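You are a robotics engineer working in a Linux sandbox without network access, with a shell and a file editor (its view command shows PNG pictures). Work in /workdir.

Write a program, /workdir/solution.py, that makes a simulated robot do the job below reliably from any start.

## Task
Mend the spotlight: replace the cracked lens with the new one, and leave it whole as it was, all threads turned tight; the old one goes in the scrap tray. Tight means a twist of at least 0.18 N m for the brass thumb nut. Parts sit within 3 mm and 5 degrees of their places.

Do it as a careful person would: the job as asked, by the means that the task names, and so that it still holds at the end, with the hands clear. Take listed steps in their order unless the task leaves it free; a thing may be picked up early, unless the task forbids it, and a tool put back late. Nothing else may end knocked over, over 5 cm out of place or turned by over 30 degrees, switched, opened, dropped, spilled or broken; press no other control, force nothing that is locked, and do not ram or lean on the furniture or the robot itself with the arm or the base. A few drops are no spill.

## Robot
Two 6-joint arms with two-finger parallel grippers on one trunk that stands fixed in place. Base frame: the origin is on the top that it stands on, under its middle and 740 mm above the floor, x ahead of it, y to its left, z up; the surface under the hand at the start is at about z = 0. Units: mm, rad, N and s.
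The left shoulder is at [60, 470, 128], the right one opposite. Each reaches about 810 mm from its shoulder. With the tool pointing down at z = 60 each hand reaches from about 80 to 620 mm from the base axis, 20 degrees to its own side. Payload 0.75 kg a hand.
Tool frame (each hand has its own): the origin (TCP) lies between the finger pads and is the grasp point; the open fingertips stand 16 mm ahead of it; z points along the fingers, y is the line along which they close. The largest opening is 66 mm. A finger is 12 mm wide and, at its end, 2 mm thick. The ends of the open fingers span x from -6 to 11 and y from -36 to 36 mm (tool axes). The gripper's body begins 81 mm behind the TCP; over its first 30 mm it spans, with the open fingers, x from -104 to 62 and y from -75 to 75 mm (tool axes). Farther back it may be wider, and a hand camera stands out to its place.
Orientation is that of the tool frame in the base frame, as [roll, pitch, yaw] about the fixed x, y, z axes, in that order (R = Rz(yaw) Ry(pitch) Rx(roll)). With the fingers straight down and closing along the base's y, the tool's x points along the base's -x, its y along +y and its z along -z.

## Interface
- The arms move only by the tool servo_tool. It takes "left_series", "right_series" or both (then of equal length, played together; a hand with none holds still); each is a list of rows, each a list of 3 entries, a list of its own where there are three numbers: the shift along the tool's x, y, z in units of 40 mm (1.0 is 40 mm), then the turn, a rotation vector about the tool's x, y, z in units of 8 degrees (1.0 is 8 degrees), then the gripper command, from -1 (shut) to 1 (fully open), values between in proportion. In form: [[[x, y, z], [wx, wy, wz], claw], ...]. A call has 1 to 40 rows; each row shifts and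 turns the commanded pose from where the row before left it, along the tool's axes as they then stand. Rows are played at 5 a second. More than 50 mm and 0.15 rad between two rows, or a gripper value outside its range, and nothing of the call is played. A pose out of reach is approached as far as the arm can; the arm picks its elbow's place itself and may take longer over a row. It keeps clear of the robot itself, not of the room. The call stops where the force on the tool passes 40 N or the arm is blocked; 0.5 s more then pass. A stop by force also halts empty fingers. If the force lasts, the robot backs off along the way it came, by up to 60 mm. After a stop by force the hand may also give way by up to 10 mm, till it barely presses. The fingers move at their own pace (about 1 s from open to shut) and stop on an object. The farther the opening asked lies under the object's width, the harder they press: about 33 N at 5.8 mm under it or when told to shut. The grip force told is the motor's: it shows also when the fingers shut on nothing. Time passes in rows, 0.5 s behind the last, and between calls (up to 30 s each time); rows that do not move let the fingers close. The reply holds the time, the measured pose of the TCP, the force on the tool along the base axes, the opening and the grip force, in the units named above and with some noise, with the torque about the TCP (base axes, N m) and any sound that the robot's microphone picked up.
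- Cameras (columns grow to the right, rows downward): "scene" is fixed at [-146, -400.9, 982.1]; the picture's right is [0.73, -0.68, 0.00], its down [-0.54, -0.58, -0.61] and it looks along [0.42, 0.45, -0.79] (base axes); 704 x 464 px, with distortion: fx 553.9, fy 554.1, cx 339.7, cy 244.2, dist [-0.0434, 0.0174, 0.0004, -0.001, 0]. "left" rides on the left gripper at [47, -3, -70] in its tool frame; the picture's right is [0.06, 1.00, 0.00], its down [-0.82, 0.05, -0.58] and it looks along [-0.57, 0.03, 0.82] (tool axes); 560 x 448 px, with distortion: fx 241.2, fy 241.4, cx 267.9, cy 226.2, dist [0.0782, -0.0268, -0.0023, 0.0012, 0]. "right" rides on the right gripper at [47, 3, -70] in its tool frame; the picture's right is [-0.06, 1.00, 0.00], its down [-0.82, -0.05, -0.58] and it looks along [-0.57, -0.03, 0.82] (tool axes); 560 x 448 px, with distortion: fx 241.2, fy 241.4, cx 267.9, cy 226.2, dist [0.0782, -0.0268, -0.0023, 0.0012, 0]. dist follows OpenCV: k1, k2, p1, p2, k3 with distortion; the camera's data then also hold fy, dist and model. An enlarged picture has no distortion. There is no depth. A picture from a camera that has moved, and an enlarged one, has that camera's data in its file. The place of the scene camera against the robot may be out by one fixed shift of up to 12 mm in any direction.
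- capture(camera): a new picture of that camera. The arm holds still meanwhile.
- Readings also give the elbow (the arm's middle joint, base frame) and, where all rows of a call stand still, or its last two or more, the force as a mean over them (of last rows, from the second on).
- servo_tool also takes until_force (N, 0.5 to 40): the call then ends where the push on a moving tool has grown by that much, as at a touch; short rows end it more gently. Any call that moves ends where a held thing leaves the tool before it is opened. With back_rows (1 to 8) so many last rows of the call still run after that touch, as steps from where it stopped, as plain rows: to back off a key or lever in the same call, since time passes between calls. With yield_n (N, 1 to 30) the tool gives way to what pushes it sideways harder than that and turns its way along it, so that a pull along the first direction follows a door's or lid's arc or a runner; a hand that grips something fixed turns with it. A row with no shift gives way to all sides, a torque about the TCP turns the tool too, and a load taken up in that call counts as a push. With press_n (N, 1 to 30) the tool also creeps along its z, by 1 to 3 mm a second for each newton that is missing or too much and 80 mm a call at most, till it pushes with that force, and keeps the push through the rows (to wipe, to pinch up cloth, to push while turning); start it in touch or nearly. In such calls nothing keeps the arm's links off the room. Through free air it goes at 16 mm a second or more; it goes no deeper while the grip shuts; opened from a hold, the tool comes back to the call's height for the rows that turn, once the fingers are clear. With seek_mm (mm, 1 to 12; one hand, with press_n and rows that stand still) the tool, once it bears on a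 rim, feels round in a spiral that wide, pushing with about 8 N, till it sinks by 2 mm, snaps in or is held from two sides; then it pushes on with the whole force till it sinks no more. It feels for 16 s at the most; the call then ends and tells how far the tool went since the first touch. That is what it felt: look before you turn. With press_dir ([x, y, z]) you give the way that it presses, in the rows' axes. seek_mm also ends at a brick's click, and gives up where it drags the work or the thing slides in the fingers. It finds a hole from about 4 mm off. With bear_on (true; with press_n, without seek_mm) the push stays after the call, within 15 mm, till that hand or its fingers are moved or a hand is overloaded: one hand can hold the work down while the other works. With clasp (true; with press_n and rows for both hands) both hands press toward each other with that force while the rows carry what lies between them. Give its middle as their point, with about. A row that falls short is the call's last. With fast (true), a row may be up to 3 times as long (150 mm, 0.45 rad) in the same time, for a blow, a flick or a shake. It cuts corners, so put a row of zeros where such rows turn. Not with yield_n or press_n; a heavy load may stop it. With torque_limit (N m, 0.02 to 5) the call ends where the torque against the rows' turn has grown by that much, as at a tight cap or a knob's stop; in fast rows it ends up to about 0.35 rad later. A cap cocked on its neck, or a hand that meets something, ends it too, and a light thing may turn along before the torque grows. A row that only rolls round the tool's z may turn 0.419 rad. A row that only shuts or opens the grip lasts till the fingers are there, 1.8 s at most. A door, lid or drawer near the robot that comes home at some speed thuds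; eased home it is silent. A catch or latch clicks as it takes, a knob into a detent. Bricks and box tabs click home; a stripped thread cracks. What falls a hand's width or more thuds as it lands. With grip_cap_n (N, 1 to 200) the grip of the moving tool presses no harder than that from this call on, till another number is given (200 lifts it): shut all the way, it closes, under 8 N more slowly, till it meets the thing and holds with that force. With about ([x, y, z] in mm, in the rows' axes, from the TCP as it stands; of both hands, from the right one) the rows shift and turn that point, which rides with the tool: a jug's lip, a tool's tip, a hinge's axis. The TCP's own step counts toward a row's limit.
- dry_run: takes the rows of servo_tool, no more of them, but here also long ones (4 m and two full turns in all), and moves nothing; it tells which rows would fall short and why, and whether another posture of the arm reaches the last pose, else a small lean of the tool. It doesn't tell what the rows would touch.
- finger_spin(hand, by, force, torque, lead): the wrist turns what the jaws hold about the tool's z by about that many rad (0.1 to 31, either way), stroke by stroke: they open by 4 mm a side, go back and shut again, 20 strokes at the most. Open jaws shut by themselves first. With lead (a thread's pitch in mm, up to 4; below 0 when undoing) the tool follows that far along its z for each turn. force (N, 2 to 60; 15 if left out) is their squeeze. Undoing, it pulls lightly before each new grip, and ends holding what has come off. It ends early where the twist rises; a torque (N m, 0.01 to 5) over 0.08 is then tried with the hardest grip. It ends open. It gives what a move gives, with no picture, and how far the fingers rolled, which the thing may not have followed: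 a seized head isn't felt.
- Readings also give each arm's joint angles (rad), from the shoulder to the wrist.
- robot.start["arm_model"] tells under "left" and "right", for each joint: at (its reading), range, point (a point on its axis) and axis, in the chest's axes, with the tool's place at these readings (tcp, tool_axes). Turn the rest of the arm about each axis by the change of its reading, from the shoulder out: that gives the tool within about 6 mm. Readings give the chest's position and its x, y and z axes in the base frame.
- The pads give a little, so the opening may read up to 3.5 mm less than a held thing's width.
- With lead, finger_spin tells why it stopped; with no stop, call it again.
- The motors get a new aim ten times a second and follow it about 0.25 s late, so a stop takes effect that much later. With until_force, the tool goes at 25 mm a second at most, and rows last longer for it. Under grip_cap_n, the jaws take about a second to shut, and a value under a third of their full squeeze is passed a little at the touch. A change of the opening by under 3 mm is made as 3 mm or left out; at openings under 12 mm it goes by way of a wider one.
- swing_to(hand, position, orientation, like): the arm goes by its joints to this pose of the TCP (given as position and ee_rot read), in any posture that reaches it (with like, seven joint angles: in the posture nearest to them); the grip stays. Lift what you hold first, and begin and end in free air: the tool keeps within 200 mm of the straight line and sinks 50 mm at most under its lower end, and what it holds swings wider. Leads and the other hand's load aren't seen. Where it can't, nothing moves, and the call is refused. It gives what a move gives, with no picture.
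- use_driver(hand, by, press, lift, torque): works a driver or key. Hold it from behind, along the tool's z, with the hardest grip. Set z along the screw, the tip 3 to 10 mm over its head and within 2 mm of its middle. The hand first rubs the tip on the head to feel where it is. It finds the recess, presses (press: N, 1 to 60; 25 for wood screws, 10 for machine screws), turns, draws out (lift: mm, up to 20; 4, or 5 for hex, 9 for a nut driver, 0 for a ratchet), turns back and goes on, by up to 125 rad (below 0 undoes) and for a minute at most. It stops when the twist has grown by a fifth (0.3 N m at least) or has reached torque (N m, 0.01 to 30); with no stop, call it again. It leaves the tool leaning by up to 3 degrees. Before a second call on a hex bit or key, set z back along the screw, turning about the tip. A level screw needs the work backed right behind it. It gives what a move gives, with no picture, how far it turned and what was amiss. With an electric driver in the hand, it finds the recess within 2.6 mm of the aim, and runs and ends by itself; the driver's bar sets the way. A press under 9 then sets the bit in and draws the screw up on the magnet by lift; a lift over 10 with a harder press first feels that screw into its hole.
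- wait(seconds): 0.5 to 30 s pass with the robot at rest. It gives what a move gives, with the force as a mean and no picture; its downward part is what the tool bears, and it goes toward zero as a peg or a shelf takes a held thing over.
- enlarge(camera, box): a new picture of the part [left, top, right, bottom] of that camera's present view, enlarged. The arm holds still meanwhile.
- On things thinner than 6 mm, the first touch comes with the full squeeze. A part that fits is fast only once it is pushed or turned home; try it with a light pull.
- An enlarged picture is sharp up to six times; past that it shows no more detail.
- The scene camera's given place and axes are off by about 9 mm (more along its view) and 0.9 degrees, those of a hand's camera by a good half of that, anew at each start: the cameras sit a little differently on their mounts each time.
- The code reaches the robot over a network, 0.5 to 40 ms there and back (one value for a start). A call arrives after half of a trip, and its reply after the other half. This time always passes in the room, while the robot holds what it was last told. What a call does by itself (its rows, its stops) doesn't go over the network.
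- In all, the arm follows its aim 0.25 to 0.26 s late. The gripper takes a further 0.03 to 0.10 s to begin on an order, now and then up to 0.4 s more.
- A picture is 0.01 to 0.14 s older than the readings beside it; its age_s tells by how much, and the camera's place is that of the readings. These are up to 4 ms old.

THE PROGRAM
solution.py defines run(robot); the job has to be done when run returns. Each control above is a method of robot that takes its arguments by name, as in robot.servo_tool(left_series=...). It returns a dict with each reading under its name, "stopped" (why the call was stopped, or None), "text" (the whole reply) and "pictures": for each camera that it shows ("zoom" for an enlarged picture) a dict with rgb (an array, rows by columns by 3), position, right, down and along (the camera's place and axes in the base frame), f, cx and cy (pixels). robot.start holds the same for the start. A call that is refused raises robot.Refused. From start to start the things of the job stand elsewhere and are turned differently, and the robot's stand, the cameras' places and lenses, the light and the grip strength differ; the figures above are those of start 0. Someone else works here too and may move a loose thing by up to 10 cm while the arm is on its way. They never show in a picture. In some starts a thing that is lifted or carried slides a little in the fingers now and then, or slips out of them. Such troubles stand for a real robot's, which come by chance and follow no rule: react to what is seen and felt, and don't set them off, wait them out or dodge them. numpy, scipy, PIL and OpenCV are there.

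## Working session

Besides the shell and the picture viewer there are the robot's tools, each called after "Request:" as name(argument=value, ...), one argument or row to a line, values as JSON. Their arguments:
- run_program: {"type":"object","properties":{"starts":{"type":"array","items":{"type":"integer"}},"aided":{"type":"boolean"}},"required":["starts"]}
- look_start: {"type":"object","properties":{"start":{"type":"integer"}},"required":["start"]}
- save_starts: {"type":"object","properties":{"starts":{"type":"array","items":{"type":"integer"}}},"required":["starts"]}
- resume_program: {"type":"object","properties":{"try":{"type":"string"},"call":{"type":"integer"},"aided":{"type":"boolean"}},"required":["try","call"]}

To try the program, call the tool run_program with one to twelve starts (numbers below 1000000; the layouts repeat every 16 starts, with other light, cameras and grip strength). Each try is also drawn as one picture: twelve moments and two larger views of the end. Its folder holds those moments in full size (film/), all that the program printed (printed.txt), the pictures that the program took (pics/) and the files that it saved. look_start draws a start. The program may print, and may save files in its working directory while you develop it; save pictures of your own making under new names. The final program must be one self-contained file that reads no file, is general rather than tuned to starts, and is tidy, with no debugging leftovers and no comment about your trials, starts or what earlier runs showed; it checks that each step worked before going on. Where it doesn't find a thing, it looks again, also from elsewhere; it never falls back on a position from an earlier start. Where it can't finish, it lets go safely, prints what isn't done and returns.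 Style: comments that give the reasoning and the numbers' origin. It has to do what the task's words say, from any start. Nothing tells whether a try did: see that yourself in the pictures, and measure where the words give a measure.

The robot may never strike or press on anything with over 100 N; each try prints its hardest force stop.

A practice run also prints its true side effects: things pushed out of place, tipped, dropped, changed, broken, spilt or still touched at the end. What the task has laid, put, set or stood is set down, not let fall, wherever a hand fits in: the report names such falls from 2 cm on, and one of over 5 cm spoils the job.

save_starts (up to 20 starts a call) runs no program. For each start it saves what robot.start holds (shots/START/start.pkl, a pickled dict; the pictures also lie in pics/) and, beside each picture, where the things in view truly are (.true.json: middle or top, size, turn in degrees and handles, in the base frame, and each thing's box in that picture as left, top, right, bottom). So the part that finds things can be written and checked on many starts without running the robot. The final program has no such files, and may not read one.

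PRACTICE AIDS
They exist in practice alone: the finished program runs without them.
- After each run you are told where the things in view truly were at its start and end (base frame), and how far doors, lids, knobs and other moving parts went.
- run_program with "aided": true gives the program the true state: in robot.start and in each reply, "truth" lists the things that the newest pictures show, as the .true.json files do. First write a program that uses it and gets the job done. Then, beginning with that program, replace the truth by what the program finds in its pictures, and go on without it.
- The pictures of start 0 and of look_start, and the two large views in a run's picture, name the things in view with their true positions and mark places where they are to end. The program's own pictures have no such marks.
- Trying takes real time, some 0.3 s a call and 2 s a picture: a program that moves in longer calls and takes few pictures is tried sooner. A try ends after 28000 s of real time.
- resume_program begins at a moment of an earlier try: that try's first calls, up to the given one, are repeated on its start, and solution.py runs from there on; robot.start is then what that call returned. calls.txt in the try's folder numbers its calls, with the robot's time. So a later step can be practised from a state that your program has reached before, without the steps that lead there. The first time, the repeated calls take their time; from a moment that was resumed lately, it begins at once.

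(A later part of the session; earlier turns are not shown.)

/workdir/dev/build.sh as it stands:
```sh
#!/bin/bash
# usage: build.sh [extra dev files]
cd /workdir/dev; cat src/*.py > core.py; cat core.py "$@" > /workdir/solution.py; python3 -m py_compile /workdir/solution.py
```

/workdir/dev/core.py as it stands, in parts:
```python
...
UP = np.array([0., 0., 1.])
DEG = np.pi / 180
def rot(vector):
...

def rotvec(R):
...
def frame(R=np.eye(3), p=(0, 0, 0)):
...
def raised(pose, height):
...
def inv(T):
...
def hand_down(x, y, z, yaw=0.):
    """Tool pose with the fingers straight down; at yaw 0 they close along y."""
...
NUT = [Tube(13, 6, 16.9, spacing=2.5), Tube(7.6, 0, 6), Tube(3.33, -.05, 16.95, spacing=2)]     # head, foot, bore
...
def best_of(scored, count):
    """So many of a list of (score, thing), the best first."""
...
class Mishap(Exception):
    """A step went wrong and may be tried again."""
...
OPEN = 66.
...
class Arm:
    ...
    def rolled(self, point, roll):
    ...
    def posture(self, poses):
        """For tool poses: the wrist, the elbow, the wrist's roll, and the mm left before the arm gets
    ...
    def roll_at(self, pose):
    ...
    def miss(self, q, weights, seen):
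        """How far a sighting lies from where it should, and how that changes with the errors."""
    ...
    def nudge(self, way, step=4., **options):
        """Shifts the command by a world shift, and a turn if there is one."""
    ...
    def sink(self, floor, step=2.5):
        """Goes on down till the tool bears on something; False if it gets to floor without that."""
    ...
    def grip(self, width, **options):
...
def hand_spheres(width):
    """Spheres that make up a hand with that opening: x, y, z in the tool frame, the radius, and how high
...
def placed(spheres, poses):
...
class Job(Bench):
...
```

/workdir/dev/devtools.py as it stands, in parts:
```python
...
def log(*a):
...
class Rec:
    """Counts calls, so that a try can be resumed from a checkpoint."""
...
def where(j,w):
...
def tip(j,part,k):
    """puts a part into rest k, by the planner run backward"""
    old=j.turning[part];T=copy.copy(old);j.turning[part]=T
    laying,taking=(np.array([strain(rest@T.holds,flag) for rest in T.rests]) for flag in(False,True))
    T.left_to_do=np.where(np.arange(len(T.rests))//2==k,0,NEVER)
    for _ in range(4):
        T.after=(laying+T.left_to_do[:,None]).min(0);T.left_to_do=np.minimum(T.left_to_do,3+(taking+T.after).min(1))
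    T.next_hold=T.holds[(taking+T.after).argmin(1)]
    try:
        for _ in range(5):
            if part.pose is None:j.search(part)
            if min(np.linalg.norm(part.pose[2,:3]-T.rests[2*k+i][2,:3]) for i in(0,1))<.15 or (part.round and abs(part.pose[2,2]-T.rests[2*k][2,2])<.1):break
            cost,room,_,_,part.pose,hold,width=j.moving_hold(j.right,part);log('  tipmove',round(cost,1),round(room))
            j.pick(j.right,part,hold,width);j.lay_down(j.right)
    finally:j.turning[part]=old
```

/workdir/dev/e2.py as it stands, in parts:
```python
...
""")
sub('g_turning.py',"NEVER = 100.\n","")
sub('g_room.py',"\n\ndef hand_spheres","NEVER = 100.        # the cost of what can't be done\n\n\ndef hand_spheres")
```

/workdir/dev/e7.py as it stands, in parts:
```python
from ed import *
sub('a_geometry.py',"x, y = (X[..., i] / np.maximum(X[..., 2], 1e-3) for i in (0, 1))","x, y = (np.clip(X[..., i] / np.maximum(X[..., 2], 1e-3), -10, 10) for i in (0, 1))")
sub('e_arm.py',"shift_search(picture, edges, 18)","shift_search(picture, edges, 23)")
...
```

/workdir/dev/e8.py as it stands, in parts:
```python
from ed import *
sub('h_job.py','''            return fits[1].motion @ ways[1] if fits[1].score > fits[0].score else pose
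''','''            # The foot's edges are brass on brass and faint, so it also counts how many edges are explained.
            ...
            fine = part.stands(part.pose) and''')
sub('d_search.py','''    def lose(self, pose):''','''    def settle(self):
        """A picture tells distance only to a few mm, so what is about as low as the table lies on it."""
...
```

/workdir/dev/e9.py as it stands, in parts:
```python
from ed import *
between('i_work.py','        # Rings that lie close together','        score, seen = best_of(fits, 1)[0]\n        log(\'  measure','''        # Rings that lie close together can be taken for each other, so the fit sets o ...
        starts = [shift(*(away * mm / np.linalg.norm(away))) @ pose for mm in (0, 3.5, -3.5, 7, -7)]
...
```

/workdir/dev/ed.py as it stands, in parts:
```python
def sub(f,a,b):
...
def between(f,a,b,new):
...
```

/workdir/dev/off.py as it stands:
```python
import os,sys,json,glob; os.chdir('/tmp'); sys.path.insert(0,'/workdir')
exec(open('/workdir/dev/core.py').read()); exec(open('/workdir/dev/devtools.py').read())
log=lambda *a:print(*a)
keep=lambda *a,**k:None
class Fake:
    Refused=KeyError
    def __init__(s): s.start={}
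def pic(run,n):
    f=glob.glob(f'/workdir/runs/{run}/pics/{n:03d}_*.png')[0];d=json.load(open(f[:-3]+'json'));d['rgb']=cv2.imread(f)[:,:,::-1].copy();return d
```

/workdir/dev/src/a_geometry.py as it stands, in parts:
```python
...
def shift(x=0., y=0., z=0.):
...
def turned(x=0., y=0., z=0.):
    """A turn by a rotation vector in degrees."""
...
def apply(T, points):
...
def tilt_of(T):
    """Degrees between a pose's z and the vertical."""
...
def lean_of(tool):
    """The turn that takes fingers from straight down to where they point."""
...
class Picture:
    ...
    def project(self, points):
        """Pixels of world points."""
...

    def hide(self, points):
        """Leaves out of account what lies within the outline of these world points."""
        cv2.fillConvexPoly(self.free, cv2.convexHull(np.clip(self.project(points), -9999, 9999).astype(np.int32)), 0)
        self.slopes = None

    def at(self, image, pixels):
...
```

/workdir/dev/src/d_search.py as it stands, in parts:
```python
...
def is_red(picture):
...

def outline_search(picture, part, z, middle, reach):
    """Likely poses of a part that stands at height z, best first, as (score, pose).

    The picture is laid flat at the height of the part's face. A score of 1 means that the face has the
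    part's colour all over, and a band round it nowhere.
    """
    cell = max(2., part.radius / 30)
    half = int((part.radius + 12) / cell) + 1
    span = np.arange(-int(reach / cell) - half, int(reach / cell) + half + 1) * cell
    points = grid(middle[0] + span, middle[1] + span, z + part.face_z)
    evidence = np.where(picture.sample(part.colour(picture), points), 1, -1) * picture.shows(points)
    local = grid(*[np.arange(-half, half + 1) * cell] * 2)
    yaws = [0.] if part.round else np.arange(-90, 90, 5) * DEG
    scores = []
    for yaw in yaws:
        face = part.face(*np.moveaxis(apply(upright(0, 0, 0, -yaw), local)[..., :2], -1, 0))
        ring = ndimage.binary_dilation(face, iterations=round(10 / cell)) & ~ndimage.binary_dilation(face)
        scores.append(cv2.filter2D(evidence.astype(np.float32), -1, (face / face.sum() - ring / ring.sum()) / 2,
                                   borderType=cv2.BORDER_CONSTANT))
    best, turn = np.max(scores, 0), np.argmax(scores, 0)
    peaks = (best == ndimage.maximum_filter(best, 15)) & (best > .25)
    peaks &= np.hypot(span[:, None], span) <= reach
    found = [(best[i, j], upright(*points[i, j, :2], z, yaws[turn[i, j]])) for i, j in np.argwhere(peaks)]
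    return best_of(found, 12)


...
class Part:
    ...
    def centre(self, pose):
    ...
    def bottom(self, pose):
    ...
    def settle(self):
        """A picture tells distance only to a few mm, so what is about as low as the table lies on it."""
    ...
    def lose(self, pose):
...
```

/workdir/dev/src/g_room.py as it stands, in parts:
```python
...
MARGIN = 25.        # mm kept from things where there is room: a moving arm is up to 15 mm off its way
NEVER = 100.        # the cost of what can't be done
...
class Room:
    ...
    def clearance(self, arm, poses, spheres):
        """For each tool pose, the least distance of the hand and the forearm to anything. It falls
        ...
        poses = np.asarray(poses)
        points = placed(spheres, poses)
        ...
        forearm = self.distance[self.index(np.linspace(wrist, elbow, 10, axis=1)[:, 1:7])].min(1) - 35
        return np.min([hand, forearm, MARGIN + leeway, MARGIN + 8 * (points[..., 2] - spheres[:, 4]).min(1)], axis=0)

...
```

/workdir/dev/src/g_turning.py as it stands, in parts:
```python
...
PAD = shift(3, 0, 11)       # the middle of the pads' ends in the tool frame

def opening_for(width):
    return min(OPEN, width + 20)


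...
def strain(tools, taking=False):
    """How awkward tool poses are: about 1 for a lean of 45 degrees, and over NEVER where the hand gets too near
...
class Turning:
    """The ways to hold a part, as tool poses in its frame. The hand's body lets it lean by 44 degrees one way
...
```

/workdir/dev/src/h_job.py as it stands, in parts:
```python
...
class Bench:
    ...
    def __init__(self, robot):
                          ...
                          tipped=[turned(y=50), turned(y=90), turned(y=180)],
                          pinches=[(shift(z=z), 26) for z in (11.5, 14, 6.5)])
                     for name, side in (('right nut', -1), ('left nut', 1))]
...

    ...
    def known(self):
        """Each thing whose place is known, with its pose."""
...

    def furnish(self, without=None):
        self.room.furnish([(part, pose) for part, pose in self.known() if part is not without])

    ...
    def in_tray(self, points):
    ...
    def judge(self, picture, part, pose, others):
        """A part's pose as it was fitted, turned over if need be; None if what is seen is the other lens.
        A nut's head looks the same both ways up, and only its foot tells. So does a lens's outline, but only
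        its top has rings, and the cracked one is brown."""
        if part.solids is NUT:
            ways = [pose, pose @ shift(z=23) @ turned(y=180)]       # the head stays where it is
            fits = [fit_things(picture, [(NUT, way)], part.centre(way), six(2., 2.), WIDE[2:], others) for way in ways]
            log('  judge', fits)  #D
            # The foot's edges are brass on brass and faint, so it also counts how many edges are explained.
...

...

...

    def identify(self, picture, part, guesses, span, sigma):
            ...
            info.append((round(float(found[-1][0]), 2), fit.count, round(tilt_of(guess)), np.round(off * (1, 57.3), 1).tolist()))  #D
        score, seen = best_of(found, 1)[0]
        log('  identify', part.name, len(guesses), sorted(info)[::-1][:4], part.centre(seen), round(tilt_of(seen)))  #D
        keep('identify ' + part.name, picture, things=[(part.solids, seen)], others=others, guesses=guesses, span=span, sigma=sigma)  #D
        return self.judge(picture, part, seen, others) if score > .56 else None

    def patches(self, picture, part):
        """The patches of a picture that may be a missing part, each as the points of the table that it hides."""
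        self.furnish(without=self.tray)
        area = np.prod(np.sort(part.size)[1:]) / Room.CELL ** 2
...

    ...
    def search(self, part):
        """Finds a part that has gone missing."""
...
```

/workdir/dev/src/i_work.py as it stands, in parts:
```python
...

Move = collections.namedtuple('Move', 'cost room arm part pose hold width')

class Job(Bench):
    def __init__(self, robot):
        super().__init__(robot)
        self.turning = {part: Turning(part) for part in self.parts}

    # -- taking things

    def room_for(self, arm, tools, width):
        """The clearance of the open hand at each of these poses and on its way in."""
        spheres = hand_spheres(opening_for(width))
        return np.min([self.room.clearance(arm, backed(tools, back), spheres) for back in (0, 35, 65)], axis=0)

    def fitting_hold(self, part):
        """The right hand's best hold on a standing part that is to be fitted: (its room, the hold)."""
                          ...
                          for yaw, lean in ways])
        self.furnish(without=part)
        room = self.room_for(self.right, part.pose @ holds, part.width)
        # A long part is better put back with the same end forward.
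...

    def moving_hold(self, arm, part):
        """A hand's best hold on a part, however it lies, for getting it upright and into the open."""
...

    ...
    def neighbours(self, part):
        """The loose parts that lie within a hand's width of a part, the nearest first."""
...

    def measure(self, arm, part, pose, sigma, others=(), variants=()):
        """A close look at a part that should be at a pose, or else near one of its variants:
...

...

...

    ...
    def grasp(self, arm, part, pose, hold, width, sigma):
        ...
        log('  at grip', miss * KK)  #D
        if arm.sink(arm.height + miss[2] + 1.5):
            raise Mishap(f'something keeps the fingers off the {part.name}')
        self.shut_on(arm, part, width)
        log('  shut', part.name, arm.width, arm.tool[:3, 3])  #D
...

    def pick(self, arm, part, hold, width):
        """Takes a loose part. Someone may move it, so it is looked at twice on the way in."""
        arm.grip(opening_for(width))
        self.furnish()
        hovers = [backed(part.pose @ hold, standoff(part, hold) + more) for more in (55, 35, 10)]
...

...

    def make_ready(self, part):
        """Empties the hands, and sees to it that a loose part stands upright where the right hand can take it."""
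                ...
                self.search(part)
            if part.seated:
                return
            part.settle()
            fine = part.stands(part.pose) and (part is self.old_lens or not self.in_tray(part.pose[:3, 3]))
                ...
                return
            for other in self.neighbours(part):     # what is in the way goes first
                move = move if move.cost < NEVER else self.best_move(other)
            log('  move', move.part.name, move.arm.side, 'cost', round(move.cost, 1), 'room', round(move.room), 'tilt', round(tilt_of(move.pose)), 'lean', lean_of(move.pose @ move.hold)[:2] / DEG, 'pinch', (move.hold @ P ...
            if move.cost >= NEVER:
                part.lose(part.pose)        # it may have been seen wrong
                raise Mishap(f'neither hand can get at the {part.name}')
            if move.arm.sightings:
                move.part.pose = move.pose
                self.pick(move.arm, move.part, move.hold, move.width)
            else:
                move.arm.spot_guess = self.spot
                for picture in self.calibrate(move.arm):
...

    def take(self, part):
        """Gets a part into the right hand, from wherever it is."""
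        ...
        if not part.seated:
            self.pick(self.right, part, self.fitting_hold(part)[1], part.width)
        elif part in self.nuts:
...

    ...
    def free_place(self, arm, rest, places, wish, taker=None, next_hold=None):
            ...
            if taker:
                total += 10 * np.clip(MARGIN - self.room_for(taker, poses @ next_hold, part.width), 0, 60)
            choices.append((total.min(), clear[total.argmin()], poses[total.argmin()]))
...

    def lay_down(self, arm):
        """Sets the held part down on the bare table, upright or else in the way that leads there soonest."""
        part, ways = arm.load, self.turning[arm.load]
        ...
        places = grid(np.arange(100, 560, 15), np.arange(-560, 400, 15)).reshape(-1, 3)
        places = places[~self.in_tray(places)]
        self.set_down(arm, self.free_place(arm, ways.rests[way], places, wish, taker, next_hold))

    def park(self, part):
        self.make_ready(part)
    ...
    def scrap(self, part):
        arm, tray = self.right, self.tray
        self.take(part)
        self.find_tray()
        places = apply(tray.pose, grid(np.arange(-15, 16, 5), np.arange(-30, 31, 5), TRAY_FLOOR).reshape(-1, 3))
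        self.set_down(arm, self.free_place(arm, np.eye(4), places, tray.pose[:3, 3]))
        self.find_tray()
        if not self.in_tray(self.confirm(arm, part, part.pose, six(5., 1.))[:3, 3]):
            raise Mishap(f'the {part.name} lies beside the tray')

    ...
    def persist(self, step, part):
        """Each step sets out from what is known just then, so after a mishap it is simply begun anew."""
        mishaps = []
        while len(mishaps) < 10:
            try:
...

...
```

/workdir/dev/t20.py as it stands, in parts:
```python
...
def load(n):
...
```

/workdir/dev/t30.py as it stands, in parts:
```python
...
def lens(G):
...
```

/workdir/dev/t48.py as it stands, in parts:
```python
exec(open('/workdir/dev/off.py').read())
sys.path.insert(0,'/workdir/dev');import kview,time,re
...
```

```bash
cd /workdir/dev && ./ld 034_start94 150 | tail -32; ./ld 034_start93 150 | head -14; python3 kview.py 034_start86 2 26 44
```

```text
104  id right nut n50 0.22/68 off[0.7, 0.2] 2nd 0.2@0 at [313, -153, 12] tilt 50 k15
104  id right nut n324 0.35/79 off[2.3, 3.1] 2nd 0.29@72 at [302, -159, 21] tilt 111 k16
106  id right nut n50 0.71/95 off[-1.6, 0.8] 2nd 0.63@0 at [314, -354, 7] tilt 179 k17
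106 move right nut right cost 7.3 room 32 tilt 179 lean [-19.93 -33.84]
134 move right nut right cost 2.0 room 26 tilt 90 lean [-34.8  -19.72]
201 DROP left nut from [-21.82 -71.08 225.53] -> [([-150.0, -140.0, 12.0], 13.0, 90), ([-90.0, -201.0, 9.0], -84.0, 0)]
202 MISHAP the left nut has left the fingers
209  id left nut n55 0.51/71 off[-9.1, 3.2] 2nd 0.5@50 at [220, -60, 154] tilt 49 k26
212  id left nut n55 0.6/54 off[2.0, 10.0] 2nd 0.46@50 at [317, -39, 166] tilt 59 k28
212 move left nut right cost 5.0 room 5 tilt 59 lean [21.17 25.03]
216 MISHAP the left nut is not where it was
223  id left nut n55 0.51/72 off[-9.8, 3.9] 2nd 0.48@0 at [220, -60, 154] tilt 49 k31
226  id left nut n55 0.47/49 off[0.1, 9.4] 2nd 0.44@90 at [311, -122, 164] tilt 55 k33
232  id left nut n50 0.46/68 off[-1.1, 2.4] 2nd 0.42@50 at [486, 117, 11] tilt 51 k35
232  id left nut n324 0.47/68 off[-13.1, 7.5] 2nd 0.46@54 at [501, 118, 4] tilt 65 k36
237  id left nut n50 0.58/64 off[-2.8, 1.9] 2nd 0.54@50 at [511, -29, 9] tilt 48 k37
237 move left nut right cost 160.2 room -275 tilt 48 lean [  3.93 -28.8 ]
237 MISHAP neither hand can get at the left nut
271  id left nut n50 0.39/77 off[-0.2, 2.1] 2nd 0.27@50 at [297, -177, 12] tilt 52 k39
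271  id left nut n324 0.59/55 off[-1.4, 6.7] 2nd 0.58@54 at [307, -139, 15] tilt 61 k40
271 move left nut right cost 132.9 room -137 tilt 61 lean [ 7.12 31.4 ]
271 MISHAP neither hand can get at the left nut
362 DROP retainer from [ -1.07  -0.53 132.41] -> [([6.0, -2.0, 137.0], -90.0, 0)]
364 # servo_tool {} time: 580.0 | stopped in row 3 (right hand): the held thing left the tool; the commanded pose is now the measured one
364 MISHAP the retainer has left the fingers
372  id retainer n98 0.98/74 off[-0.7, 0.7] 2nd 0.87@17 at [283, -78, 136] tilt 1 k54
423 DROP cracked lens from [ 172.68 -175.37   14.35] -> [([179.0, -180.0, 13.0], -76.0, 0)]
424 MISHAP the cracked lens has left the fingers
435  id cracked lens n25 0.86/235 off[-0.9, 0.4] 2nd 0.27@90 at [453, -255, 12] tilt 0 k62
516 # servo_tool {} time: 770.6 | stopped in row 1 (right hand): the held thing left the tool; the commanded pose is now the measured one
516 MISHAP the retainer has left the fingers
526  id retainer n108 0.85/180 off[-0.7, 0.4] 2nd 0.85@0 at [258, -423, 11] tilt 0 k75
== 034_start93
135 DROP left nut from [-51.21 -27.05 228.9 ] -> [([-968.0, 17.0, -728.0], -175.0, 90), ([-66.0, -185.0, 9.0], 148.0, 0)]
136 MISHAP the left nut has left the fingers
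143  id left nut n55 0.68/62 off[-3.3, 7.2] 2nd 0.37@0 at [348, -19, 161] tilt 57 k13
143 move left nut left cost 1.5 room 20 tilt 57 lean [-17.12  -0.89]
185 move left nut left cost 1.4 room 20 tilt 57 lean [-27.12  -1.03]
189 MISHAP the left nut is not where it was
200  id left nut n55 0.55/74 off[4.0, 6.7] 2nd 0.3@50 at [365, -24, 168] tilt 57 k23
203  id left nut n55 0.49/62 off[0.3, 13.2] 2nd 0.35@50 at [267, -150, 165] tilt 63 k25
212  id left nut n50 0.53/68 off[-1.1, 1.9] 2nd 0.49@50 at [476, 166, 10] tilt 48 k27
212  id left nut n324 0.56/68 off[-5.4, 8.6] 2nd 0.54@36 at [482, 161, 11] tilt 61 k28
220  id left nut n50 0.38/66 off[-0.7, 9.4] 2nd 0.3@90 at [305, -6, 12] tilt 59 k29
220  id left nut n324 0.57/78 off[-0.6, 5.0] 2nd 0.33@90 at [297, -2, 17] tilt 95 k30
220 move new lens right cost 0.4 room 25 tilt 0 lean [-10.   -17.32]
```

```bash
cd /workdir/dev && sed -n '430,470p' ../runs/034_start92/log.txt | grep -v ' pic ' | cut -c1-170; tail -3 ../runs/034_start92/log.txt; cat ../runs/034_start92/printed.txt | tail; tail -3 ../runs/034_start91/printed.txt
```

```text
[ 571  844.5]   travel right [ 206.45 -316.34   80.05] -> [ 168.42 -310.54  210.  ] roll -0.0 n 37 top 219 min 24 [25, 25, 25, 26, 30, 32, 32, 32, 30, 24, 29, 29, 29, 29,
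[ 576  854.7]   identify left nut 50 [(0.84, 78, 90, [0.8, 0.4]), (0.47, 88, 90, [1.5, 0.4]), (0.31, 78, 90, [-0.7, 0.5]), (0.31, 68, 50, [-1.7, 1.4])] [ 194.6  -279.25  
[ 576  854.7]   judge [fit(0.84 n78), fit(0.48 n88)]
[ 576  854.7]   move left nut right cost 4.1 room 12 tilt 90 lean [39.2   9.79] pinch [ 0.   0.  11.5] 26
[ 577  858.1]   travel right [ 169.84 -310.91  211.45] -> [ 211.58 -347.18   87.09] roll 0.92 n 36 top 211 min 18 [29, 29, 32, 32, 32, 26, 26, 24, 25, 25, 27, 31, 32, 32,
[ 580  867.0]   measure left nut 0.84 3 [ 0.41  1.91 -1.7   0.11  0.03  0.18]
[ 580  867.0]   judge [fit(0.84 n75), fit(0.52 n89)]
[ 584  871.9]   measure left nut 0.88 3 [0.82 0.18 1.13 0.05 0.01 0.04]
[ 584  871.9]   judge [fit(0.87 n77), fit(0.51 n88)]
[ 587  875.3]   at grip [-2.33  6.37 -7.66  0.12 -0.07 -0.12]
[ 588  876.0]       sink [ 201.01 -295.65   26.4 ] 2.4 [ 4.1 -0.6 -1.8]
[ 589  876.7]       sink [ 200.85 -295.66   26.38] 4.8 [ 2.9 -1.  -1.6]
[ 590  877.4]       sink [ 200.77 -295.67   26.32] 7.2 [ 3.7 -0.6 -0.7]
[ 591  878.1]       sink [ 200.69 -295.67   26.31] 9.7 [ 3.4 -1.   0. ]
[ 591  878.1] MISHAP something keeps the fingers off the left nut
[ 598  883.8]   move left nut right cost 4.1 room 12 tilt 91 lean [39.28  9.95] pinch [ 0.   0.  11.5] 26
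[ 599  885.4]   travel right [ 200.3  -323.78   57.97] -> [ 212.21 -345.37   86.96] roll 0.92 n 5 top 87 min 14 [14, 15, 18]
[ 602  888.4]   measure left nut 0.85 3 [-0.05 -0.24 -2.13 -0.04 -0.01 -0.18]
[ 602  888.4]   judge [fit(0.85 n75), fit(0.53 n89)]
[ 606  894.2]   measure left nut 0.88 3 [0.9  0.56 1.66 0.08 0.02 0.21]
[ 606  894.2]   judge [fit(0.88 n77), fit(0.51 n88)]
[ 609  897.7]   at grip [-1.12  0.07 -0.34 -0.23  0.37  0.12]
[ 610  898.8]   shut left nut 22.9 [ 199.5  -288.61   18.82]
[ 611  900.3]   place for left nut [ 205. -260.    0.] tilt 0 lean [43.11 25.22] clear 28 cost 56
[ 611  900.3]   travel right [ 191.89 -290.81   49.37] -> [ 208.19 -265.53   60.57] roll -2.44 n 32 top 61 min 15 [15, 18, 22, 22, 23, 27, 32, 32, 32, 32, 32, 32, 32, 32,
[ 614  908.9]   measure left nut 0.93 3 [ 0.25 -0.19 -0.29  0.18  0.1  -0.  ]
[ 614  908.9]   judge [fit(0.93 n51), fit(0.39 n61)]
[ 614  908.9]   held [12.1   0.07 18.17] tilt 49.7 w 22.9
[ 617  912.7]       sink [ 209.39 -263.3    29.98] 0.0 [ 0.8 -0.5  2.3]
[ 618  913.5]       sink [ 209.5  -263.26   27.7 ] 0.0 [ 0.6 -2.1  3.7]
[ 619  914.1]       sink [ 209.51 -263.02   25.17] 0.0 [ 1.9 -0.8  3.7]
[ 620  914.9]       sink [ 209.68 -263.04   22.35] 0.0 [1.5 0.5 3.2]
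[ 621  915.6]       sink [ 209.63 -262.35   22.27] 2.4 [ 1.4 -2.9 10.2]
[ 621  915.6]   down left nut [ 1.55  2.86  1.3   0.52 -0.48  0.11] tilt 0
[ 624  918.9]   grip left nut room 28 roll 0.44 lean 0
[ 720 1079.2]   travel right [285.04 -20.66 207.34] -> [ 301.67 -290.93  350.53] roll 0.64 n 29 top 351 min 16 [16, 27, 31, 32, 32, 32, 32, 32, 32, 32, 32, 32, 32, 32, 32]
[ 721 1083.1] END
[ 721 1083.1] ROWS 664
Trying again: the left nut has left the fingers.
Trying again: the left nut has left the fingers.
Trying again: something keeps the fingers off the left nut.
The spotlight is mended.
Trying again: something keeps the fingers off the retainer.
Trying again: something keeps the fingers off the retainer.
Stopped: something keeps the fingers off the retainer. Not done: put the retainer in its place; put the shade in its place; put the right nut on and tighten it; put the left nut on and tighten it
```

View /workdir/pics/a.png

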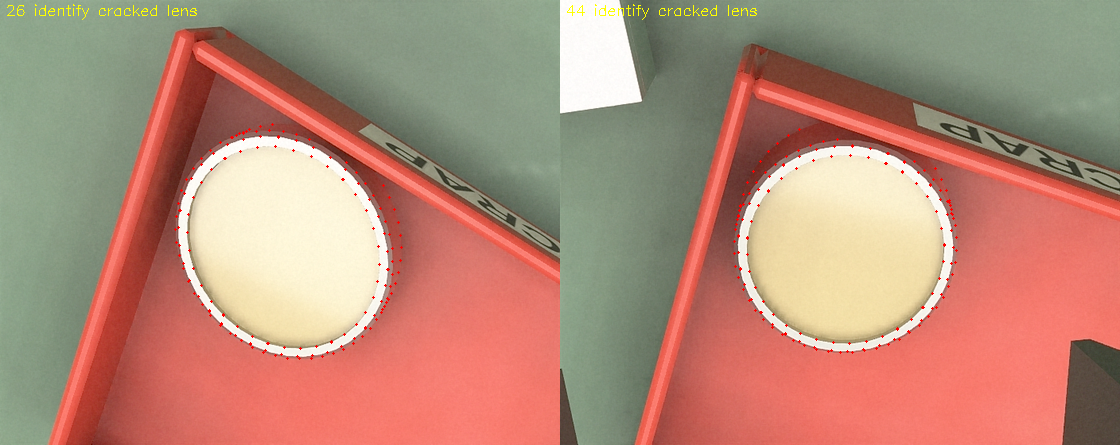

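```bash
cd /workdir/dev && grep -n -B9 -m1 'keeps the fingers off the retainer' ../runs/034_start91/log.txt | grep -v ' pic ' | cut -c1-170; grep 'grip retainer\|move retainer' ../runs/034_start91/log.txt | tail -3 | cut -c1-200
cat > y9.py <<'EOF'


def run(robot):
    robot=Rec(robot);j=Job(robot);a=j.right
    def dry(T):
        rows=[];cur=a.read
        for P in (raised(T,150),T):
            L=inv(cur)@P;rows.append([(L[:3,3]/40).tolist(),(rotvec(L[:3,:3])/(8*DEG)).tolist(),1.]);cur=P
        return robot.dry_run(right_series=rows)['text']
    sh=a.shoulder
    for b in (0,45,90):
      for lean in (0,-25,-40,25):
        for r in (260,230,200,170,140):
            d=np.array([np.cos(b*DEG),np.sin(b*DEG),0]);side=np.cross(UP,d)
            R=rot(side*lean*DEG)@hand_down(0,0,0,b*DEG)[:3,:3]
            w=sh+d*r;p=w+200*R[:,2];p[2]=20
            T=frame(R,p);W=a.posture(T[None])
            t=dry(T)
            if 'short' in t and 'none' not in t or r==260 and lean==0 and b==0:log(b,lean,r,'len',round(np.linalg.norm(W[0][0]-sh)),'lee',round(W[3][0]),p,t.replace('\n',' | ')[:260])
EOF
./build.sh devtools.py y9.py
```

```text
405-[ 569  872.1]   grip retainer room 16 roll 1.26 lean 0
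406-[ 570  876.3]   travel right [ 240.78 -442.65  190.39] -> [ 225.92 -433.62  109.9 ] roll 1.26 n 9 top 190 min 26 [32, 32, 32, 30, 26]
407-[ 573  879.0]   measure retainer 0.87 1 [ 0.65 -0.36 -0.32 -0.03 -0.2  -0.03]
409-[ 577  883.5]   measure retainer 0.87 1 [ 1.04 -0.07  0.91  0.1  -0.26  0.02]
411-[ 580  885.7]   at grip [ -0.83  -0.53 -25.72   0.23   0.26   0.4 ]
412-[ 581  886.4]       sink [ 227.9  -433.45   57.16] 2.4 [ 1.9 -0.5  4. ]
413-[ 582  887.1]       sink [ 227.83 -433.45   57.14] 4.9 [ 2.  -1.1  6.1]
414:[ 582  887.1] MISHAP something keeps the fingers off the retainer
[ 694 1012.5]   grip retainer room 16 roll 1.26 lean 0
[ 714 1039.0]   grip retainer room 16 roll 1.26 lean 0
[ 714 1039.0]   grip retainer room 16 roll 1.26 lean 0
```

Request:
run_program(
  starts=[3],
)

```text
start 3: the program ran to its end; ended at 1 s after 60 calls; force stops 0; side effects: none; picture: runs/035_start3/film.png
truly, at the start (base frame, mm): new lens middle [144.0, -21.0, 9.0], turned -130.0 degrees; lens retainer middle [290.0, -80.0, 137.0], turned -90.0 degrees; light shade middle [290.0, -80.0, 174.0], turned -90.0 degrees; brass thumb nut middle [290.0, -20.0, 160.0], turned -90.0 degrees; brass thumb nut middle [290.0, -140.0, 160.0], turned -90.0 degrees; cracked lens middle [290.0, -80.0, 134.0], turned -90.0 degrees; scrap tray top [247.0, -292.0, 4.0], turned -96.0 degrees; leaflet middle [461.0, 282.0, 133.0], turned -94.0 degrees; stopwatch middle [160.0, 340.0, 9.0], turned -78.0 degrees; scrap tray middle [247.0, -292.0, 15.0], turned -96.0 degrees
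truly, at the end (base frame, mm): new lens middle [144.0, -21.0, 9.0], turned -130.0 degrees; lens retainer middle [290.0, -80.0, 137.0], turned -90.0 degrees; light shade middle [290.0, -80.0, 174.0], turned -90.0 degrees; brass thumb nut middle [290.0, -20.0, 160.0], turned -90.0 degrees; brass thumb nut middle [290.0, -140.0, 160.0], turned -90.0 degrees; cracked lens middle [290.0, -80.0, 134.0], turned -90.0 degrees; scrap tray top [247.0, -292.0, 4.0], turned -96.0 degrees; leaflet middle [461.0, 282.0, 133.0], turned -94.0 degrees; stopwatch middle [160.0, 340.0, 9.0], turned -78.0 degrees; scrap tray middle [247.0, -292.0, 15.0], turned -96.0 degrees
```

```bash
cd /workdir/dev && cut -c14-330 ../runs/035_start3/log.txt | head -40
```

```text
 0 0 260 len 276 lee 44 [ 320.1 -469.8   20. ] every row is in reach
 0 25 200 len 213 lee 30 [ 175.58 -469.8    20.  ] right hand would fall short: row 2 (row 2: the arm would meet the robot's body; short by 81.0 mm and 0.0 rad; no clear posture reaches the last pose from here; it does with the tool turned by [-0.244, 0.0, 0.105] rad about the base axes)
 0 25 170 len 185 lee 0 [ 145.58 -469.8    20.  ] right hand would fall short: row 2 (row 2: the arm would meet the robot's body; short by 85.0 mm and 0.0 rad; no clear posture reaches the last pose from here)
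 0 25 140 len 158 lee -30 [ 115.58 -469.8    20.  ] right hand would fall short: row 2 (row 2: the arm would meet the robot's body; short by 120.0 mm and 0.0 rad; no clear posture reaches the last pose from here)
 45 25 200 len 213 lee 30 [ 141.75 -388.15   20.  ] right hand would fall short: row 2 (row 2: the arm would meet the robot's body; short by 78.0 mm and 0.0 rad; another posture of the arm reaches the last pose)
 45 25 170 len 185 lee 0 [ 120.54 -409.36   20.  ] right hand would fall short: row 2 (row 2: the arm would meet the robot's body; short by 86.0 mm and 0.0 rad; no clear posture reaches the last pose from here)
 45 25 140 len 158 lee -30 [  99.33 -430.57   20.  ] right hand would fall short: row 2 (row 2: the arm would meet the robot's body; short by 120.0 mm and 0.0 rad; no clear posture reaches the last pose from here)
 90 -40 260 len 264 lee -68 [ 60.1  -81.24  20.  ] right hand would fall short: row 2 (row 2: the arm can't take that pose from this posture; short by 25.0 mm and 0.0 rad; another posture of the arm reaches the last pose)
 90 25 200 len 213 lee 30 [  60.1  -354.32   20.  ] right hand would fall short: row 2 (row 2: the arm would meet the robot's body; short by 84.0 mm and 0.0 rad; another posture of the arm reaches the last pose)
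 90 25 170 len 185 lee 0 [  60.1  -384.32   20.  ] right hand would fall short: row 2 (row 2: the arm would meet the robot's body; short by 87.0 mm and 0.0 rad; no clear posture reaches the last pose from here)
 90 25 140 len 158 lee -30 [  60.1  -414.32   20.  ] right hand would fall short: row 2 (row 2: the arm would meet the robot's body; short by 122.0 mm and 0.0 rad; no clear posture reaches the last pose from here)
```

```bash
cd /workdir/dev && cat > y9.py <<'EOF'


def run(robot):
    robot=Rec(robot);j=Job(robot);a=j.right
    def dry(T):
        rows=[];cur=a.read
        for P in (raised(a.rolled((300,-400,200),a.roll_at(T)),0),T):
            L=inv(cur)@P;rows.append([(L[:3,3]/40).tolist(),(rotvec(L[:3,:3])/(8*DEG)).tolist(),1.]);cur=P
        return robot.dry_run(right_series=rows)['text']
    sh=a.shoulder;rng=np.random.default_rng(0);S=hand_spheres(66);out=[]
    while len(out)<500:
        b=rng.uniform(-30,100)*DEG;r=rng.uniform(100,260);z=rng.choice([20,20,40,80,150,210])
        p=sh+r*np.array([np.cos(b),np.sin(b),0]);p[2]=z
        T=a.rolled(p,rng.uniform(-2.2,2.2));l=rng.normal(size=2)*20*DEG*rng.choice([0,1,1]);T[:3,:3]=rot([*l,0])@T[:3,:3]
        W=a.posture(T[None]);P=placed(S,T[None])[0]
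        if W[3][0]<-25 or (P[:,2]<S[:,4]).any():continue
        t=dry(T);out.append((T,t))
    pickle.dump((sh,out),open('dry.pkl','wb'))
EOF
./build.sh devtools.py y9.py
```

```text
(no output)
```

Request:
run_program(
  starts=[3],
)

```text
start 3: the program ran to its end; ended at 6 s after 500 calls; force stops 0; side effects: none; picture: runs/036_start3/film.png
truly, at the start (base frame, mm): new lens middle [144.0, -21.0, 9.0], turned -130.0 degrees; lens retainer middle [290.0, -80.0, 137.0], turned -90.0 degrees; light shade middle [290.0, -80.0, 174.0], turned -90.0 degrees; brass thumb nut middle [290.0, -20.0, 160.0], turned -90.0 degrees; brass thumb nut middle [290.0, -140.0, 160.0], turned -90.0 degrees; cracked lens middle [290.0, -80.0, 134.0], turned -90.0 degrees; scrap tray top [247.0, -292.0, 4.0], turned -96.0 degrees; leaflet middle [461.0, 282.0, 133.0], turned -94.0 degrees; stopwatch middle [160.0, 340.0, 9.0], turned -78.0 degrees; scrap tray middle [247.0, -292.0, 15.0], turned -96.0 degrees
truly, at the end (base frame, mm): new lens middle [144.0, -21.0, 9.0], turned -130.0 degrees; lens retainer middle [290.0, -80.0, 137.0], turned -90.0 degrees; light shade middle [290.0, -80.0, 174.0], turned -90.0 degrees; brass thumb nut middle [290.0, -20.0, 160.0], turned -90.0 degrees; brass thumb nut middle [290.0, -140.0, 160.0], turned -90.0 degrees; cracked lens middle [290.0, -80.0, 134.0], turned -90.0 degrees; scrap tray top [247.0, -292.0, 4.0], turned -96.0 degrees; leaflet middle [461.0, 282.0, 133.0], turned -94.0 degrees; stopwatch middle [160.0, 340.0, 9.0], turned -78.0 degrees; scrap tray middle [247.0, -292.0, 15.0], turned -96.0 degrees
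```

```bash
cd /workdir/dev && cat > t49.py <<'EOF'
exec(open('/workdir/dev/off.py').read())
import re,collections
sh,out=pickle.load(open('/workdir/runs/036_start3/dry.pkl','rb'))
print(sh,collections.Counter(re.sub(r'[-\d.]+','#',t)[:90] for _,t in out).most_common(6))
S=hand_spheres(66);T=np.array([t for t,_ in out]);bad=np.array(["robot's body" in t for _,t in out]);ok=np.array(['every row' in t for _,t in out])
P=placed(S,T);d=np.linalg.norm((P-sh)[...,:2],axis=2)-S[:,3]
for top in(100,130,160,200,300):
    D=np.hypot(np.maximum(d,0),np.maximum(0,P[...,2]-S[:,3]-top)).min(1)
    print(top,'bad',np.histogram(D[bad],np.arange(0,200,15))[0],'ok',np.histogram(D[ok],np.arange(0,200,15))[0])
D=d.min(1);w=T[:,:3,3]-200*T[:,:3,2]
for k in np.flatnonzero(bad)[np.argsort(-D[bad])][:14]:print(round(D[k]),d[k].argmin(),P[k,d[k].argmin()]-sh*(1,1,0),T[k,:3,3],round(np.linalg.norm(w[k]-sh)),out[k][1][60:110])
print()
for k in np.flatnonzero(ok)[np.argsort(D[ok])][:14]:print(round(D[k]),d[k].argmin(),P[k,d[k].argmin()]-sh*(1,1,0),T[k,:3,3],round(np.linalg.norm(w[k]-sh)))
EOF
python3 t49.py
```

```text
[  60.1 -469.8  128.1] [('every row is in reach', 447), ("right hand would fall short: row # (row #: the arm would meet the robot's body; short by #", 52), ('right hand would fall short: row #, # (row #: joint # at its end (# is at the shoulder); s', 1)]
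100 bad [ 0  0  1  2 15 17 16  1  0  0  0  0  0] ok [ 0  0  0  0  1  8 31 36 59 55 58 61 58]
130 bad [ 0  0  1  2 17 20 12  0  0  0  0  0  0] ok [ 0  0  0  1  2 16 37 50 55 56 62 60 52]
160 bad [ 0  0  1  3 16 20 12  0  0  0  0  0  0] ok [ 0  0  0  1  3 25 41 50 64 56 61 61 40]
200 bad [ 0  0  1  3 16 20 12  0  0  0  0  0  0] ok [ 0  0  1  0  7 34 40 58 59 65 56 55 47]
300 bad [ 0  0  1  3 16 20 12  0  0  0  0  0  0] ok [ 0  0  1  3 14 34 46 60 68 54 53 62 32]
105 20 [121.8   -1.84 149.59] [ 204.27 -506.86   40.  ] 237 t the robot's body; short by 12.0 mm and 0.035 rad
100 5 [49.65 92.5  40.36] [ 102.74 -340.85   40.  ] 244 t the robot's body; short by 65.0 mm and 0.244 rad
100 19 [116.24 -11.14 107.27] [ 213.23 -544.31   20.  ] 205 t the robot's body; short by 13.0 mm and 0.035 rad
98 10 [108.62 -38.76 118.  ] [ 210.57 -552.56   20.  ] 195 t the robot's body; short by 25.0 mm and 0.07 rad;
97 24 [100.38  54.05 127.31] [ 236.21 -395.92   40.  ] 188 t the robot's body; short by 4.0 mm and 0.035 rad;
96 24 [112.6   10.2  117.33] [ 202.53 -542.56   40.  ] 217 t the robot's body; short by 20.0 mm and 0.07 rad;
96 10 [108.99  27.93 118.  ] [ 228.65 -453.71   20.  ] 193 t the robot's body; short by 6.0 mm and 0.0 rad; n
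93 10 [109.44  14.34 118.  ] [ 222.82 -426.32   20.  ] 192 t the robot's body; short by 6.0 mm and 0.0 rad; n
93 8 [ 10.32 111.88 140.41] [  93.08 -334.36   80.  ] 247 t the robot's body; short by 20.0 mm and 0.105 rad
93 14 [ 98.4  -48.15 118.  ] [ 215.17 -539.76   20.  ] 193 t the robot's body; short by 34.0 mm and 0.105 rad
92 5 [93.25 26.87 43.66] [ 183.17 -421.13   40.  ] 247 t the robot's body; short by 30.0 mm and 0.087 rad
91 20 [100.03  39.74 118.  ] [ 209.77 -389.03   20.  ] 193 t the robot's body; short by 14.0 mm and 0.017 rad
90 24 [106.92  -1.19 130.29] [ 225.74 -517.38   40.  ] 202 t the robot's body; short by 7.0 mm and 0.017 rad;
88 28 [ 66.77 -81.29 140.9 ] [ 171.51 -505.93   80.  ] 229 t the robot's body; short by 16.0 mm and 0.122 rad

42 24 [-11.01  57.5  220.59] [ 142.46 -405.13  150.  ] 228
53 20 [ 48.52  50.9  260.24] [ 140.93 -395.32  150.  ] 267
57 24 [ 73.35 -11.66 317.7 ] [ 176.4 -499.   210. ] 319
59 9 [ 78.38  12.69 255.87] [ 158.52 -386.37  210.  ] 272
63 24 [ -3.47  79.71 323.1 ] [  48.79 -360.11  210.  ] 322
65 20 [ 55.57 -59.81 311.88] [ 173.58 -534.13  210.  ] 316
66 24 [ 27.53  77.92 308.  ] [ 105.16 -329.91  210.  ] 318
68 20 [ 59.98  60.41 262.88] [ 124.55 -377.93  150.  ] 267
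68 20 [ 85.16   6.87 308.  ] [ 207.98 -477.56  210.  ] 318
69 5 [ 74.09  -2.77 207.1 ] [ 165.93 -491.61  210.  ] 321
69 5 [ 69.29  26.42 155.01] [ 166.17 -443.67  150.  ] 282
70 20 [-29.31  81.7  248.  ] [  39.92 -324.35  150.  ] 266
70 2 [ 35.89  75.86 243.88] [  87.01 -358.64  210.  ] 312
70 20 [ 86.98   5.28 307.84] [ 205.35 -492.5   210.  ] 316
```

```bash
cd /workdir/dev && cp -r src old/src_v5 && cat ed.py && cat > e10.py <<'EOF'
from ed import *
# A: brass test
sub('a_geometry.py','''    def hide(self, points):
        """Leaves out of account what lies within the outline of these world points."""
        cv2.fillConvexPoly(self.free, cv2.convexHull(np.clip(self.project(points), -9999, 9999).astype(np.int32)), 0)
        self.slopes = None
''','''    def hull(self, points):
        return cv2.convexHull(np.clip(self.project(points), -9999, 9999).astype(np.int32))

    def within(self, points):
        """Marks what is in view within the outline of these world points."""
        return (cv2.fillConvexPoly(np.zeros_like(self.free), self.hull(points), 1) & self.free) > 0

    def hide(self, points):
        """Leaves out of account what lies within the outline of these world points."""
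        cv2.fillConvexPoly(self.free, self.hull(points), 0)
        self.slopes = None
''')
sub('d_search.py','''def outline_search(''','''def shows_brass(picture, points):
    """Whether a tenth of what lies within an outline is yellow. Glare leaves half the colour, or none."""
    inside = picture.within(points)
    yellow = picture.tint[inside] @ (1, -1) > np.where(picture.smooth[inside, 0] > 245, .4, .8)
    return (yellow & ~is_red(picture)[inside]).sum() > .09 * inside.sum()


def outline_search(''')
sub('h_job.py','''        """A part's pose as it was fitted, turned over if need be; None if what is seen is the other lens.''',
'''        """A part's pose as it was fitted, turned over if need be; None if its colour is that of something else.''')
sub('h_job.py','''        if part.solids is NUT:
            ways''','''        if part.solids is NUT:
            if not shows_brass(picture, apply(pose, part.outline)):
                return None
            ways''')
sub('h_job.py','''        return self.judge(picture, part, seen, others) if score > .56 else None
''','''        # A nut has few edges to go by, but its colour bears it out.
        judged = (self.judge(picture, part, seen, others) for score, seen in best_of(found, 4)
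                  if score > (.48 if part.solids is NUT else .56))
        return next((seen for seen in judged if seen is not None), None)
''')
sub('h_job.py','''        score, seen = best_of(found, 1)[0]
        log('  identify\'''','''        score, seen = best_of(found, 1)[0]  #D
        log('  identify\'''')
# B: axial pinch
sub('h_job.py','''pinches=[(shift(z=z), 26) for z in (11.5, 14, 6.5)])''','''pinches=[(shift(z=z), 26) for z in (11.5, 14, 6.5)] + [(shift(z=8.5) @ through, 17)])''')
# furnish with several parts left out
sub('h_job.py','''    def furnish(self, without=None):
        self.room.furnish([(part, pose) for part, pose in self.known() if part is not without])''',
'''    def furnish(self, without=()):
        self.room.furnish([(part, pose) for part, pose in self.known() if part not in without])''')
sub('h_job.py','self.furnish(without=self.tray)','self.furnish(without=[self.tray])')
# D: the arm's own base
sub('g_room.py','''        return np.min([hand, forearm, MARGIN + leeway, MARGIN + 8 * (points[..., 2] - spheres[:, 4]).min(1)], axis=0)''',
'''        # As dry_run tells, the arm keeps its hand 100 mm off the lowest 100 mm of its first joint's axis.
        off_axis = points - arm.shoulder * (1, 1, 0) - np.clip(points[..., 2:], 0, 100) * UP
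        base = (np.linalg.norm(off_axis, axis=2) - spheres[:, 3] - 100)[:, spheres[:, 3] > 0].min(1)
        over_table = MARGIN + 8 * (points[..., 2] - spheres[:, 4]).min(1)
        return np.min([hand, forearm, base, MARGIN + leeway, over_table], axis=0)''')
sub('g_turning.py','''def opening_for(width):
    return min(OPEN, width + 20)''','''def opening_for(width, spare=20):
    return min(OPEN, width + spare)''')
sub('i_work.py',"'cost room arm part pose hold width')","'cost room arm part pose hold width opening')")
sub('i_work.py','''    def room_for(self, arm, tools, width):
        """The clearance of the open hand at each of these poses and on its way in."""
        spheres = hand_spheres(opening_for(width))
''','''    def room_for(self, arm, tools, opening):
        """The clearance of the open hand at each of these poses and on its way in."""
        spheres = hand_spheres(opening)
''')
sub('i_work.py','''        self.furnish(without=part)
        room = self.room_for(self.right, part.pose @ holds, part.width)''','''        self.furnish(without=[part])
        room = self.room_for(self.right, part.pose @ holds, opening_for(part.width))''')
sub('i_work.py','self.room_for(taker, poses @ next_hold, part.width), 0, 60)','self.room_for(taker, poses @ next_hold, opening_for(part.width)), 0, 60)')
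between('i_work.py','    def moving_hold(self, arm, part):','    def measure(self','''    def moves(self, arm, part, spare):
        """A hand's best holds on a part, however it lies, for getting it upright and into the open.
        The fingers open spare mm wider than the part."""
        ways = self.turning[part]
        for turn in range(0, 180, 15) if part.round else (0,):
            pose = part.pose @ turned(z=turn)
            tools, room = pose @ ways.holds, np.zeros(len(ways.holds))
            for width in set(ways.widths):
                room[ways.widths == width] = self.room_for(arm, tools[ways.widths == width], opening_for(width, spare))
            # The map's cells make things up to 3 mm larger than they are.
            costs = strain(raised(tools, 1.5), True) + ways.after + np.maximum(0, 22 - room) / 5
            costs += 3 * (room <= 0) + NEVER * (room <= -3)
            best = costs.argmin()
            # The right hand has the first choice, as the left one must bring the part over afterward.
            yield Move(costs[best] + 2 * (arm is self.left) + (20 - spare) / 6, room[best], arm, part, pose,
                       ways.holds[best], ways.widths[best], opening_for(ways.widths[best], spare))

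    def best_move(self, part, without=()):
        self.furnish(without=[part, *without])
        return min((move for arm in (self.right, self.left) for spare in (20, 8) for move in self.moves(arm, part, spare)),
                   key=lambda move: move.cost)

    def freeing_move(self, part):
        """The move of a loose neighbour that does most to let a hand get at a part, or None."""
        near = [other for other in self.parts if other is not part and other.pose is not None
                and not (other is self.old_lens and self.in_tray(other.pose[:3, 3]))
                and cdist(apply(other.pose, other.outline), apply(part.pose, part.outline)).min() < 75]
        if not near or self.best_move(part, near).cost >= NEVER:
            return None
        moves = map(self.best_move, sorted(near, key=lambda other: self.best_move(part, [other]).cost))
        return next((move for move in moves if move.cost < NEVER), None)

''')
sub('i_work.py','''        if arm.sink(arm.height + miss[2] + 1.5):
            raise Mishap(f'something keeps the fingers off the {part.name}')
''','''        level = arm.height + miss[2]
        if arm.sink(level + 1.5):
            if arm.height > level + 3.5:
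                raise Mishap(f'something keeps the fingers off the {part.name}')
            arm.nudge(3 * UP)       # takes the push off
''')
sub('i_work.py','''    def pick(self, arm, part, hold, width):
        """Takes a loose part. Someone may move it, so it is looked at twice on the way in."""
        arm.grip(opening_for(width))
''','''    def pick(self, arm, part, hold, width, opening):
        """Takes a loose part. Someone may move it, so it is looked at twice on the way in."""
        arm.grip(opening)
''')
between('i_work.py','    def make_ready(self, part):','            if part.seated:\n                return\n            part.settle()','''    def locate(self, part):
        """Empties the hands, and finds a part if it is missing."""
        for arm in (self.left, self.right):
            if arm.load:
                self.lay_down(arm, part)
        if part.pose is None and not part.seated:
            self.search(part)

    def make_ready(self, part):
        """Sees to it that a loose part stands upright where the right hand can take it."""
        for _ in range(9):
            self.locate(part)
''')
between('i_work.py','            for other in self.neighbours(part):','            if move.arm.sightings:','''            if move.cost >= NEVER:
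                log('  stuck', part.name, round(move.room), part.centre(part.pose), round(tilt_of(part.pose)))  #D
                move = self.freeing_move(part)
            if move is None:
                part.lose(part.pose)        # it may have been seen wrong
                raise Mishap(f'neither hand can get at the {part.name}')
            log('  move', move.part.name, move.arm.side, 'cost', round(move.cost, 1), 'room', round(move.room), 'open', move.opening, 'tilt', round(tilt_of(move.pose)), 'lean', lean_of(move.pose @ move.hold)[:2] / DEG, 'pinch', (move.hold @ PAD)[:3, 3], move.width)  #D
''')
sub('i_work.py','self.pick(move.arm, move.part, move.hold, move.width)','self.pick(move.arm, move.part, move.hold, move.width, move.opening)')
sub('i_work.py','self.pick(self.right, part, self.fitting_hold(part)[1], part.width)','self.pick(self.right, part, self.fitting_hold(part)[1], part.width, opening_for(part.width))')
sub('i_work.py','''    def lay_down(self, arm):
        """Sets the held part down on the bare table, upright or else in the way that leads there soonest."""''','''    def lay_down(self, arm, wanted=None):
        """Sets the held part down on the bare table, upright or else in the way that leads there soonest,
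        and a hand's width off the part that is wanted next."""''')
sub('i_work.py','''        places = places[~self.in_tray(places)]
''','''        places = places[~self.in_tray(places)]
        if wanted and wanted.pose is not None:
            places = places[cdist(places, apply(wanted.pose, wanted.outline)).min(1) > part.radius + 75]
''')
sub('i_work.py','''        arm, tray = self.right, self.tray
        self.take(part)
''','''        arm, tray = self.right, self.tray
        self.locate(part)
        # If it has slipped into the tray it is set down properly, unless it lies where no hand fits in.
        if len(self.mishaps) > 3 and not part.seated and self.in_tray(part.pose[:3, 3]) and part.bottom(part.pose) < 12:
            return
        self.take(part)
''')
sub('i_work.py','''        mishaps = []
        while''','''        mishaps = self.mishaps = []
        while''')
sub('i_work.py','''        self.turning = {part: Turning(part) for part in self.parts}
''','''        self.turning = {part: Turning(part) for part in self.parts}
        self.mishaps = []       # those of the present step
''')
EOF
python3 e10.py && sed -i 's/cost,room,_,_,part.pose,hold,width=j.moving_hold(j.right,part)/j.furnish([part]);cost,room,_,_,part.pose,hold,width,op=min(j.moves(j.right,part,20),key=lambda m:m.cost)/; s/j.pick(j.right,part,hold,width);/j.pick(j.right,part,hold,width,op);/; s/^SKIP=(/SKIP=("mishaps",/' devtools.py && ./build.sh devtools.py y5.py && grep -n "without=" src/*.py | cut -c1-140
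```

```text
def sub(f,a,b):
    f='/workdir/dev/src/'+f;s=open(f).read();assert s.count(a)==1,(f,a,s.count(a));open(f,'w').write(s.replace(a,b))
def between(f,a,b,new):
    f='/workdir/dev/src/'+f;s=open(f).read();assert s.count(a)==1,(f,a,s.count(a));i=s.index(a);j=len(s) if b is None else s.index(b,i)
    open(f,'w').write(s[:i]+new+s[j:])
src/h_job.py:49:    def stack(self, spot, without=None):
src/h_job.py:61:    def furnish(self, without=()):
src/h_job.py:316:        self.furnish(without=[self.tray])
src/i_work.py:35:        self.furnish(without=[part])
src/i_work.py:60:    def best_move(self, part, without=()):
src/i_work.py:61:        self.furnish(without=[part, *without])
src/i_work.py:98:        seen = self.measure(arm, part, pose, sigma, self.stack(self.spot, without=part))
```

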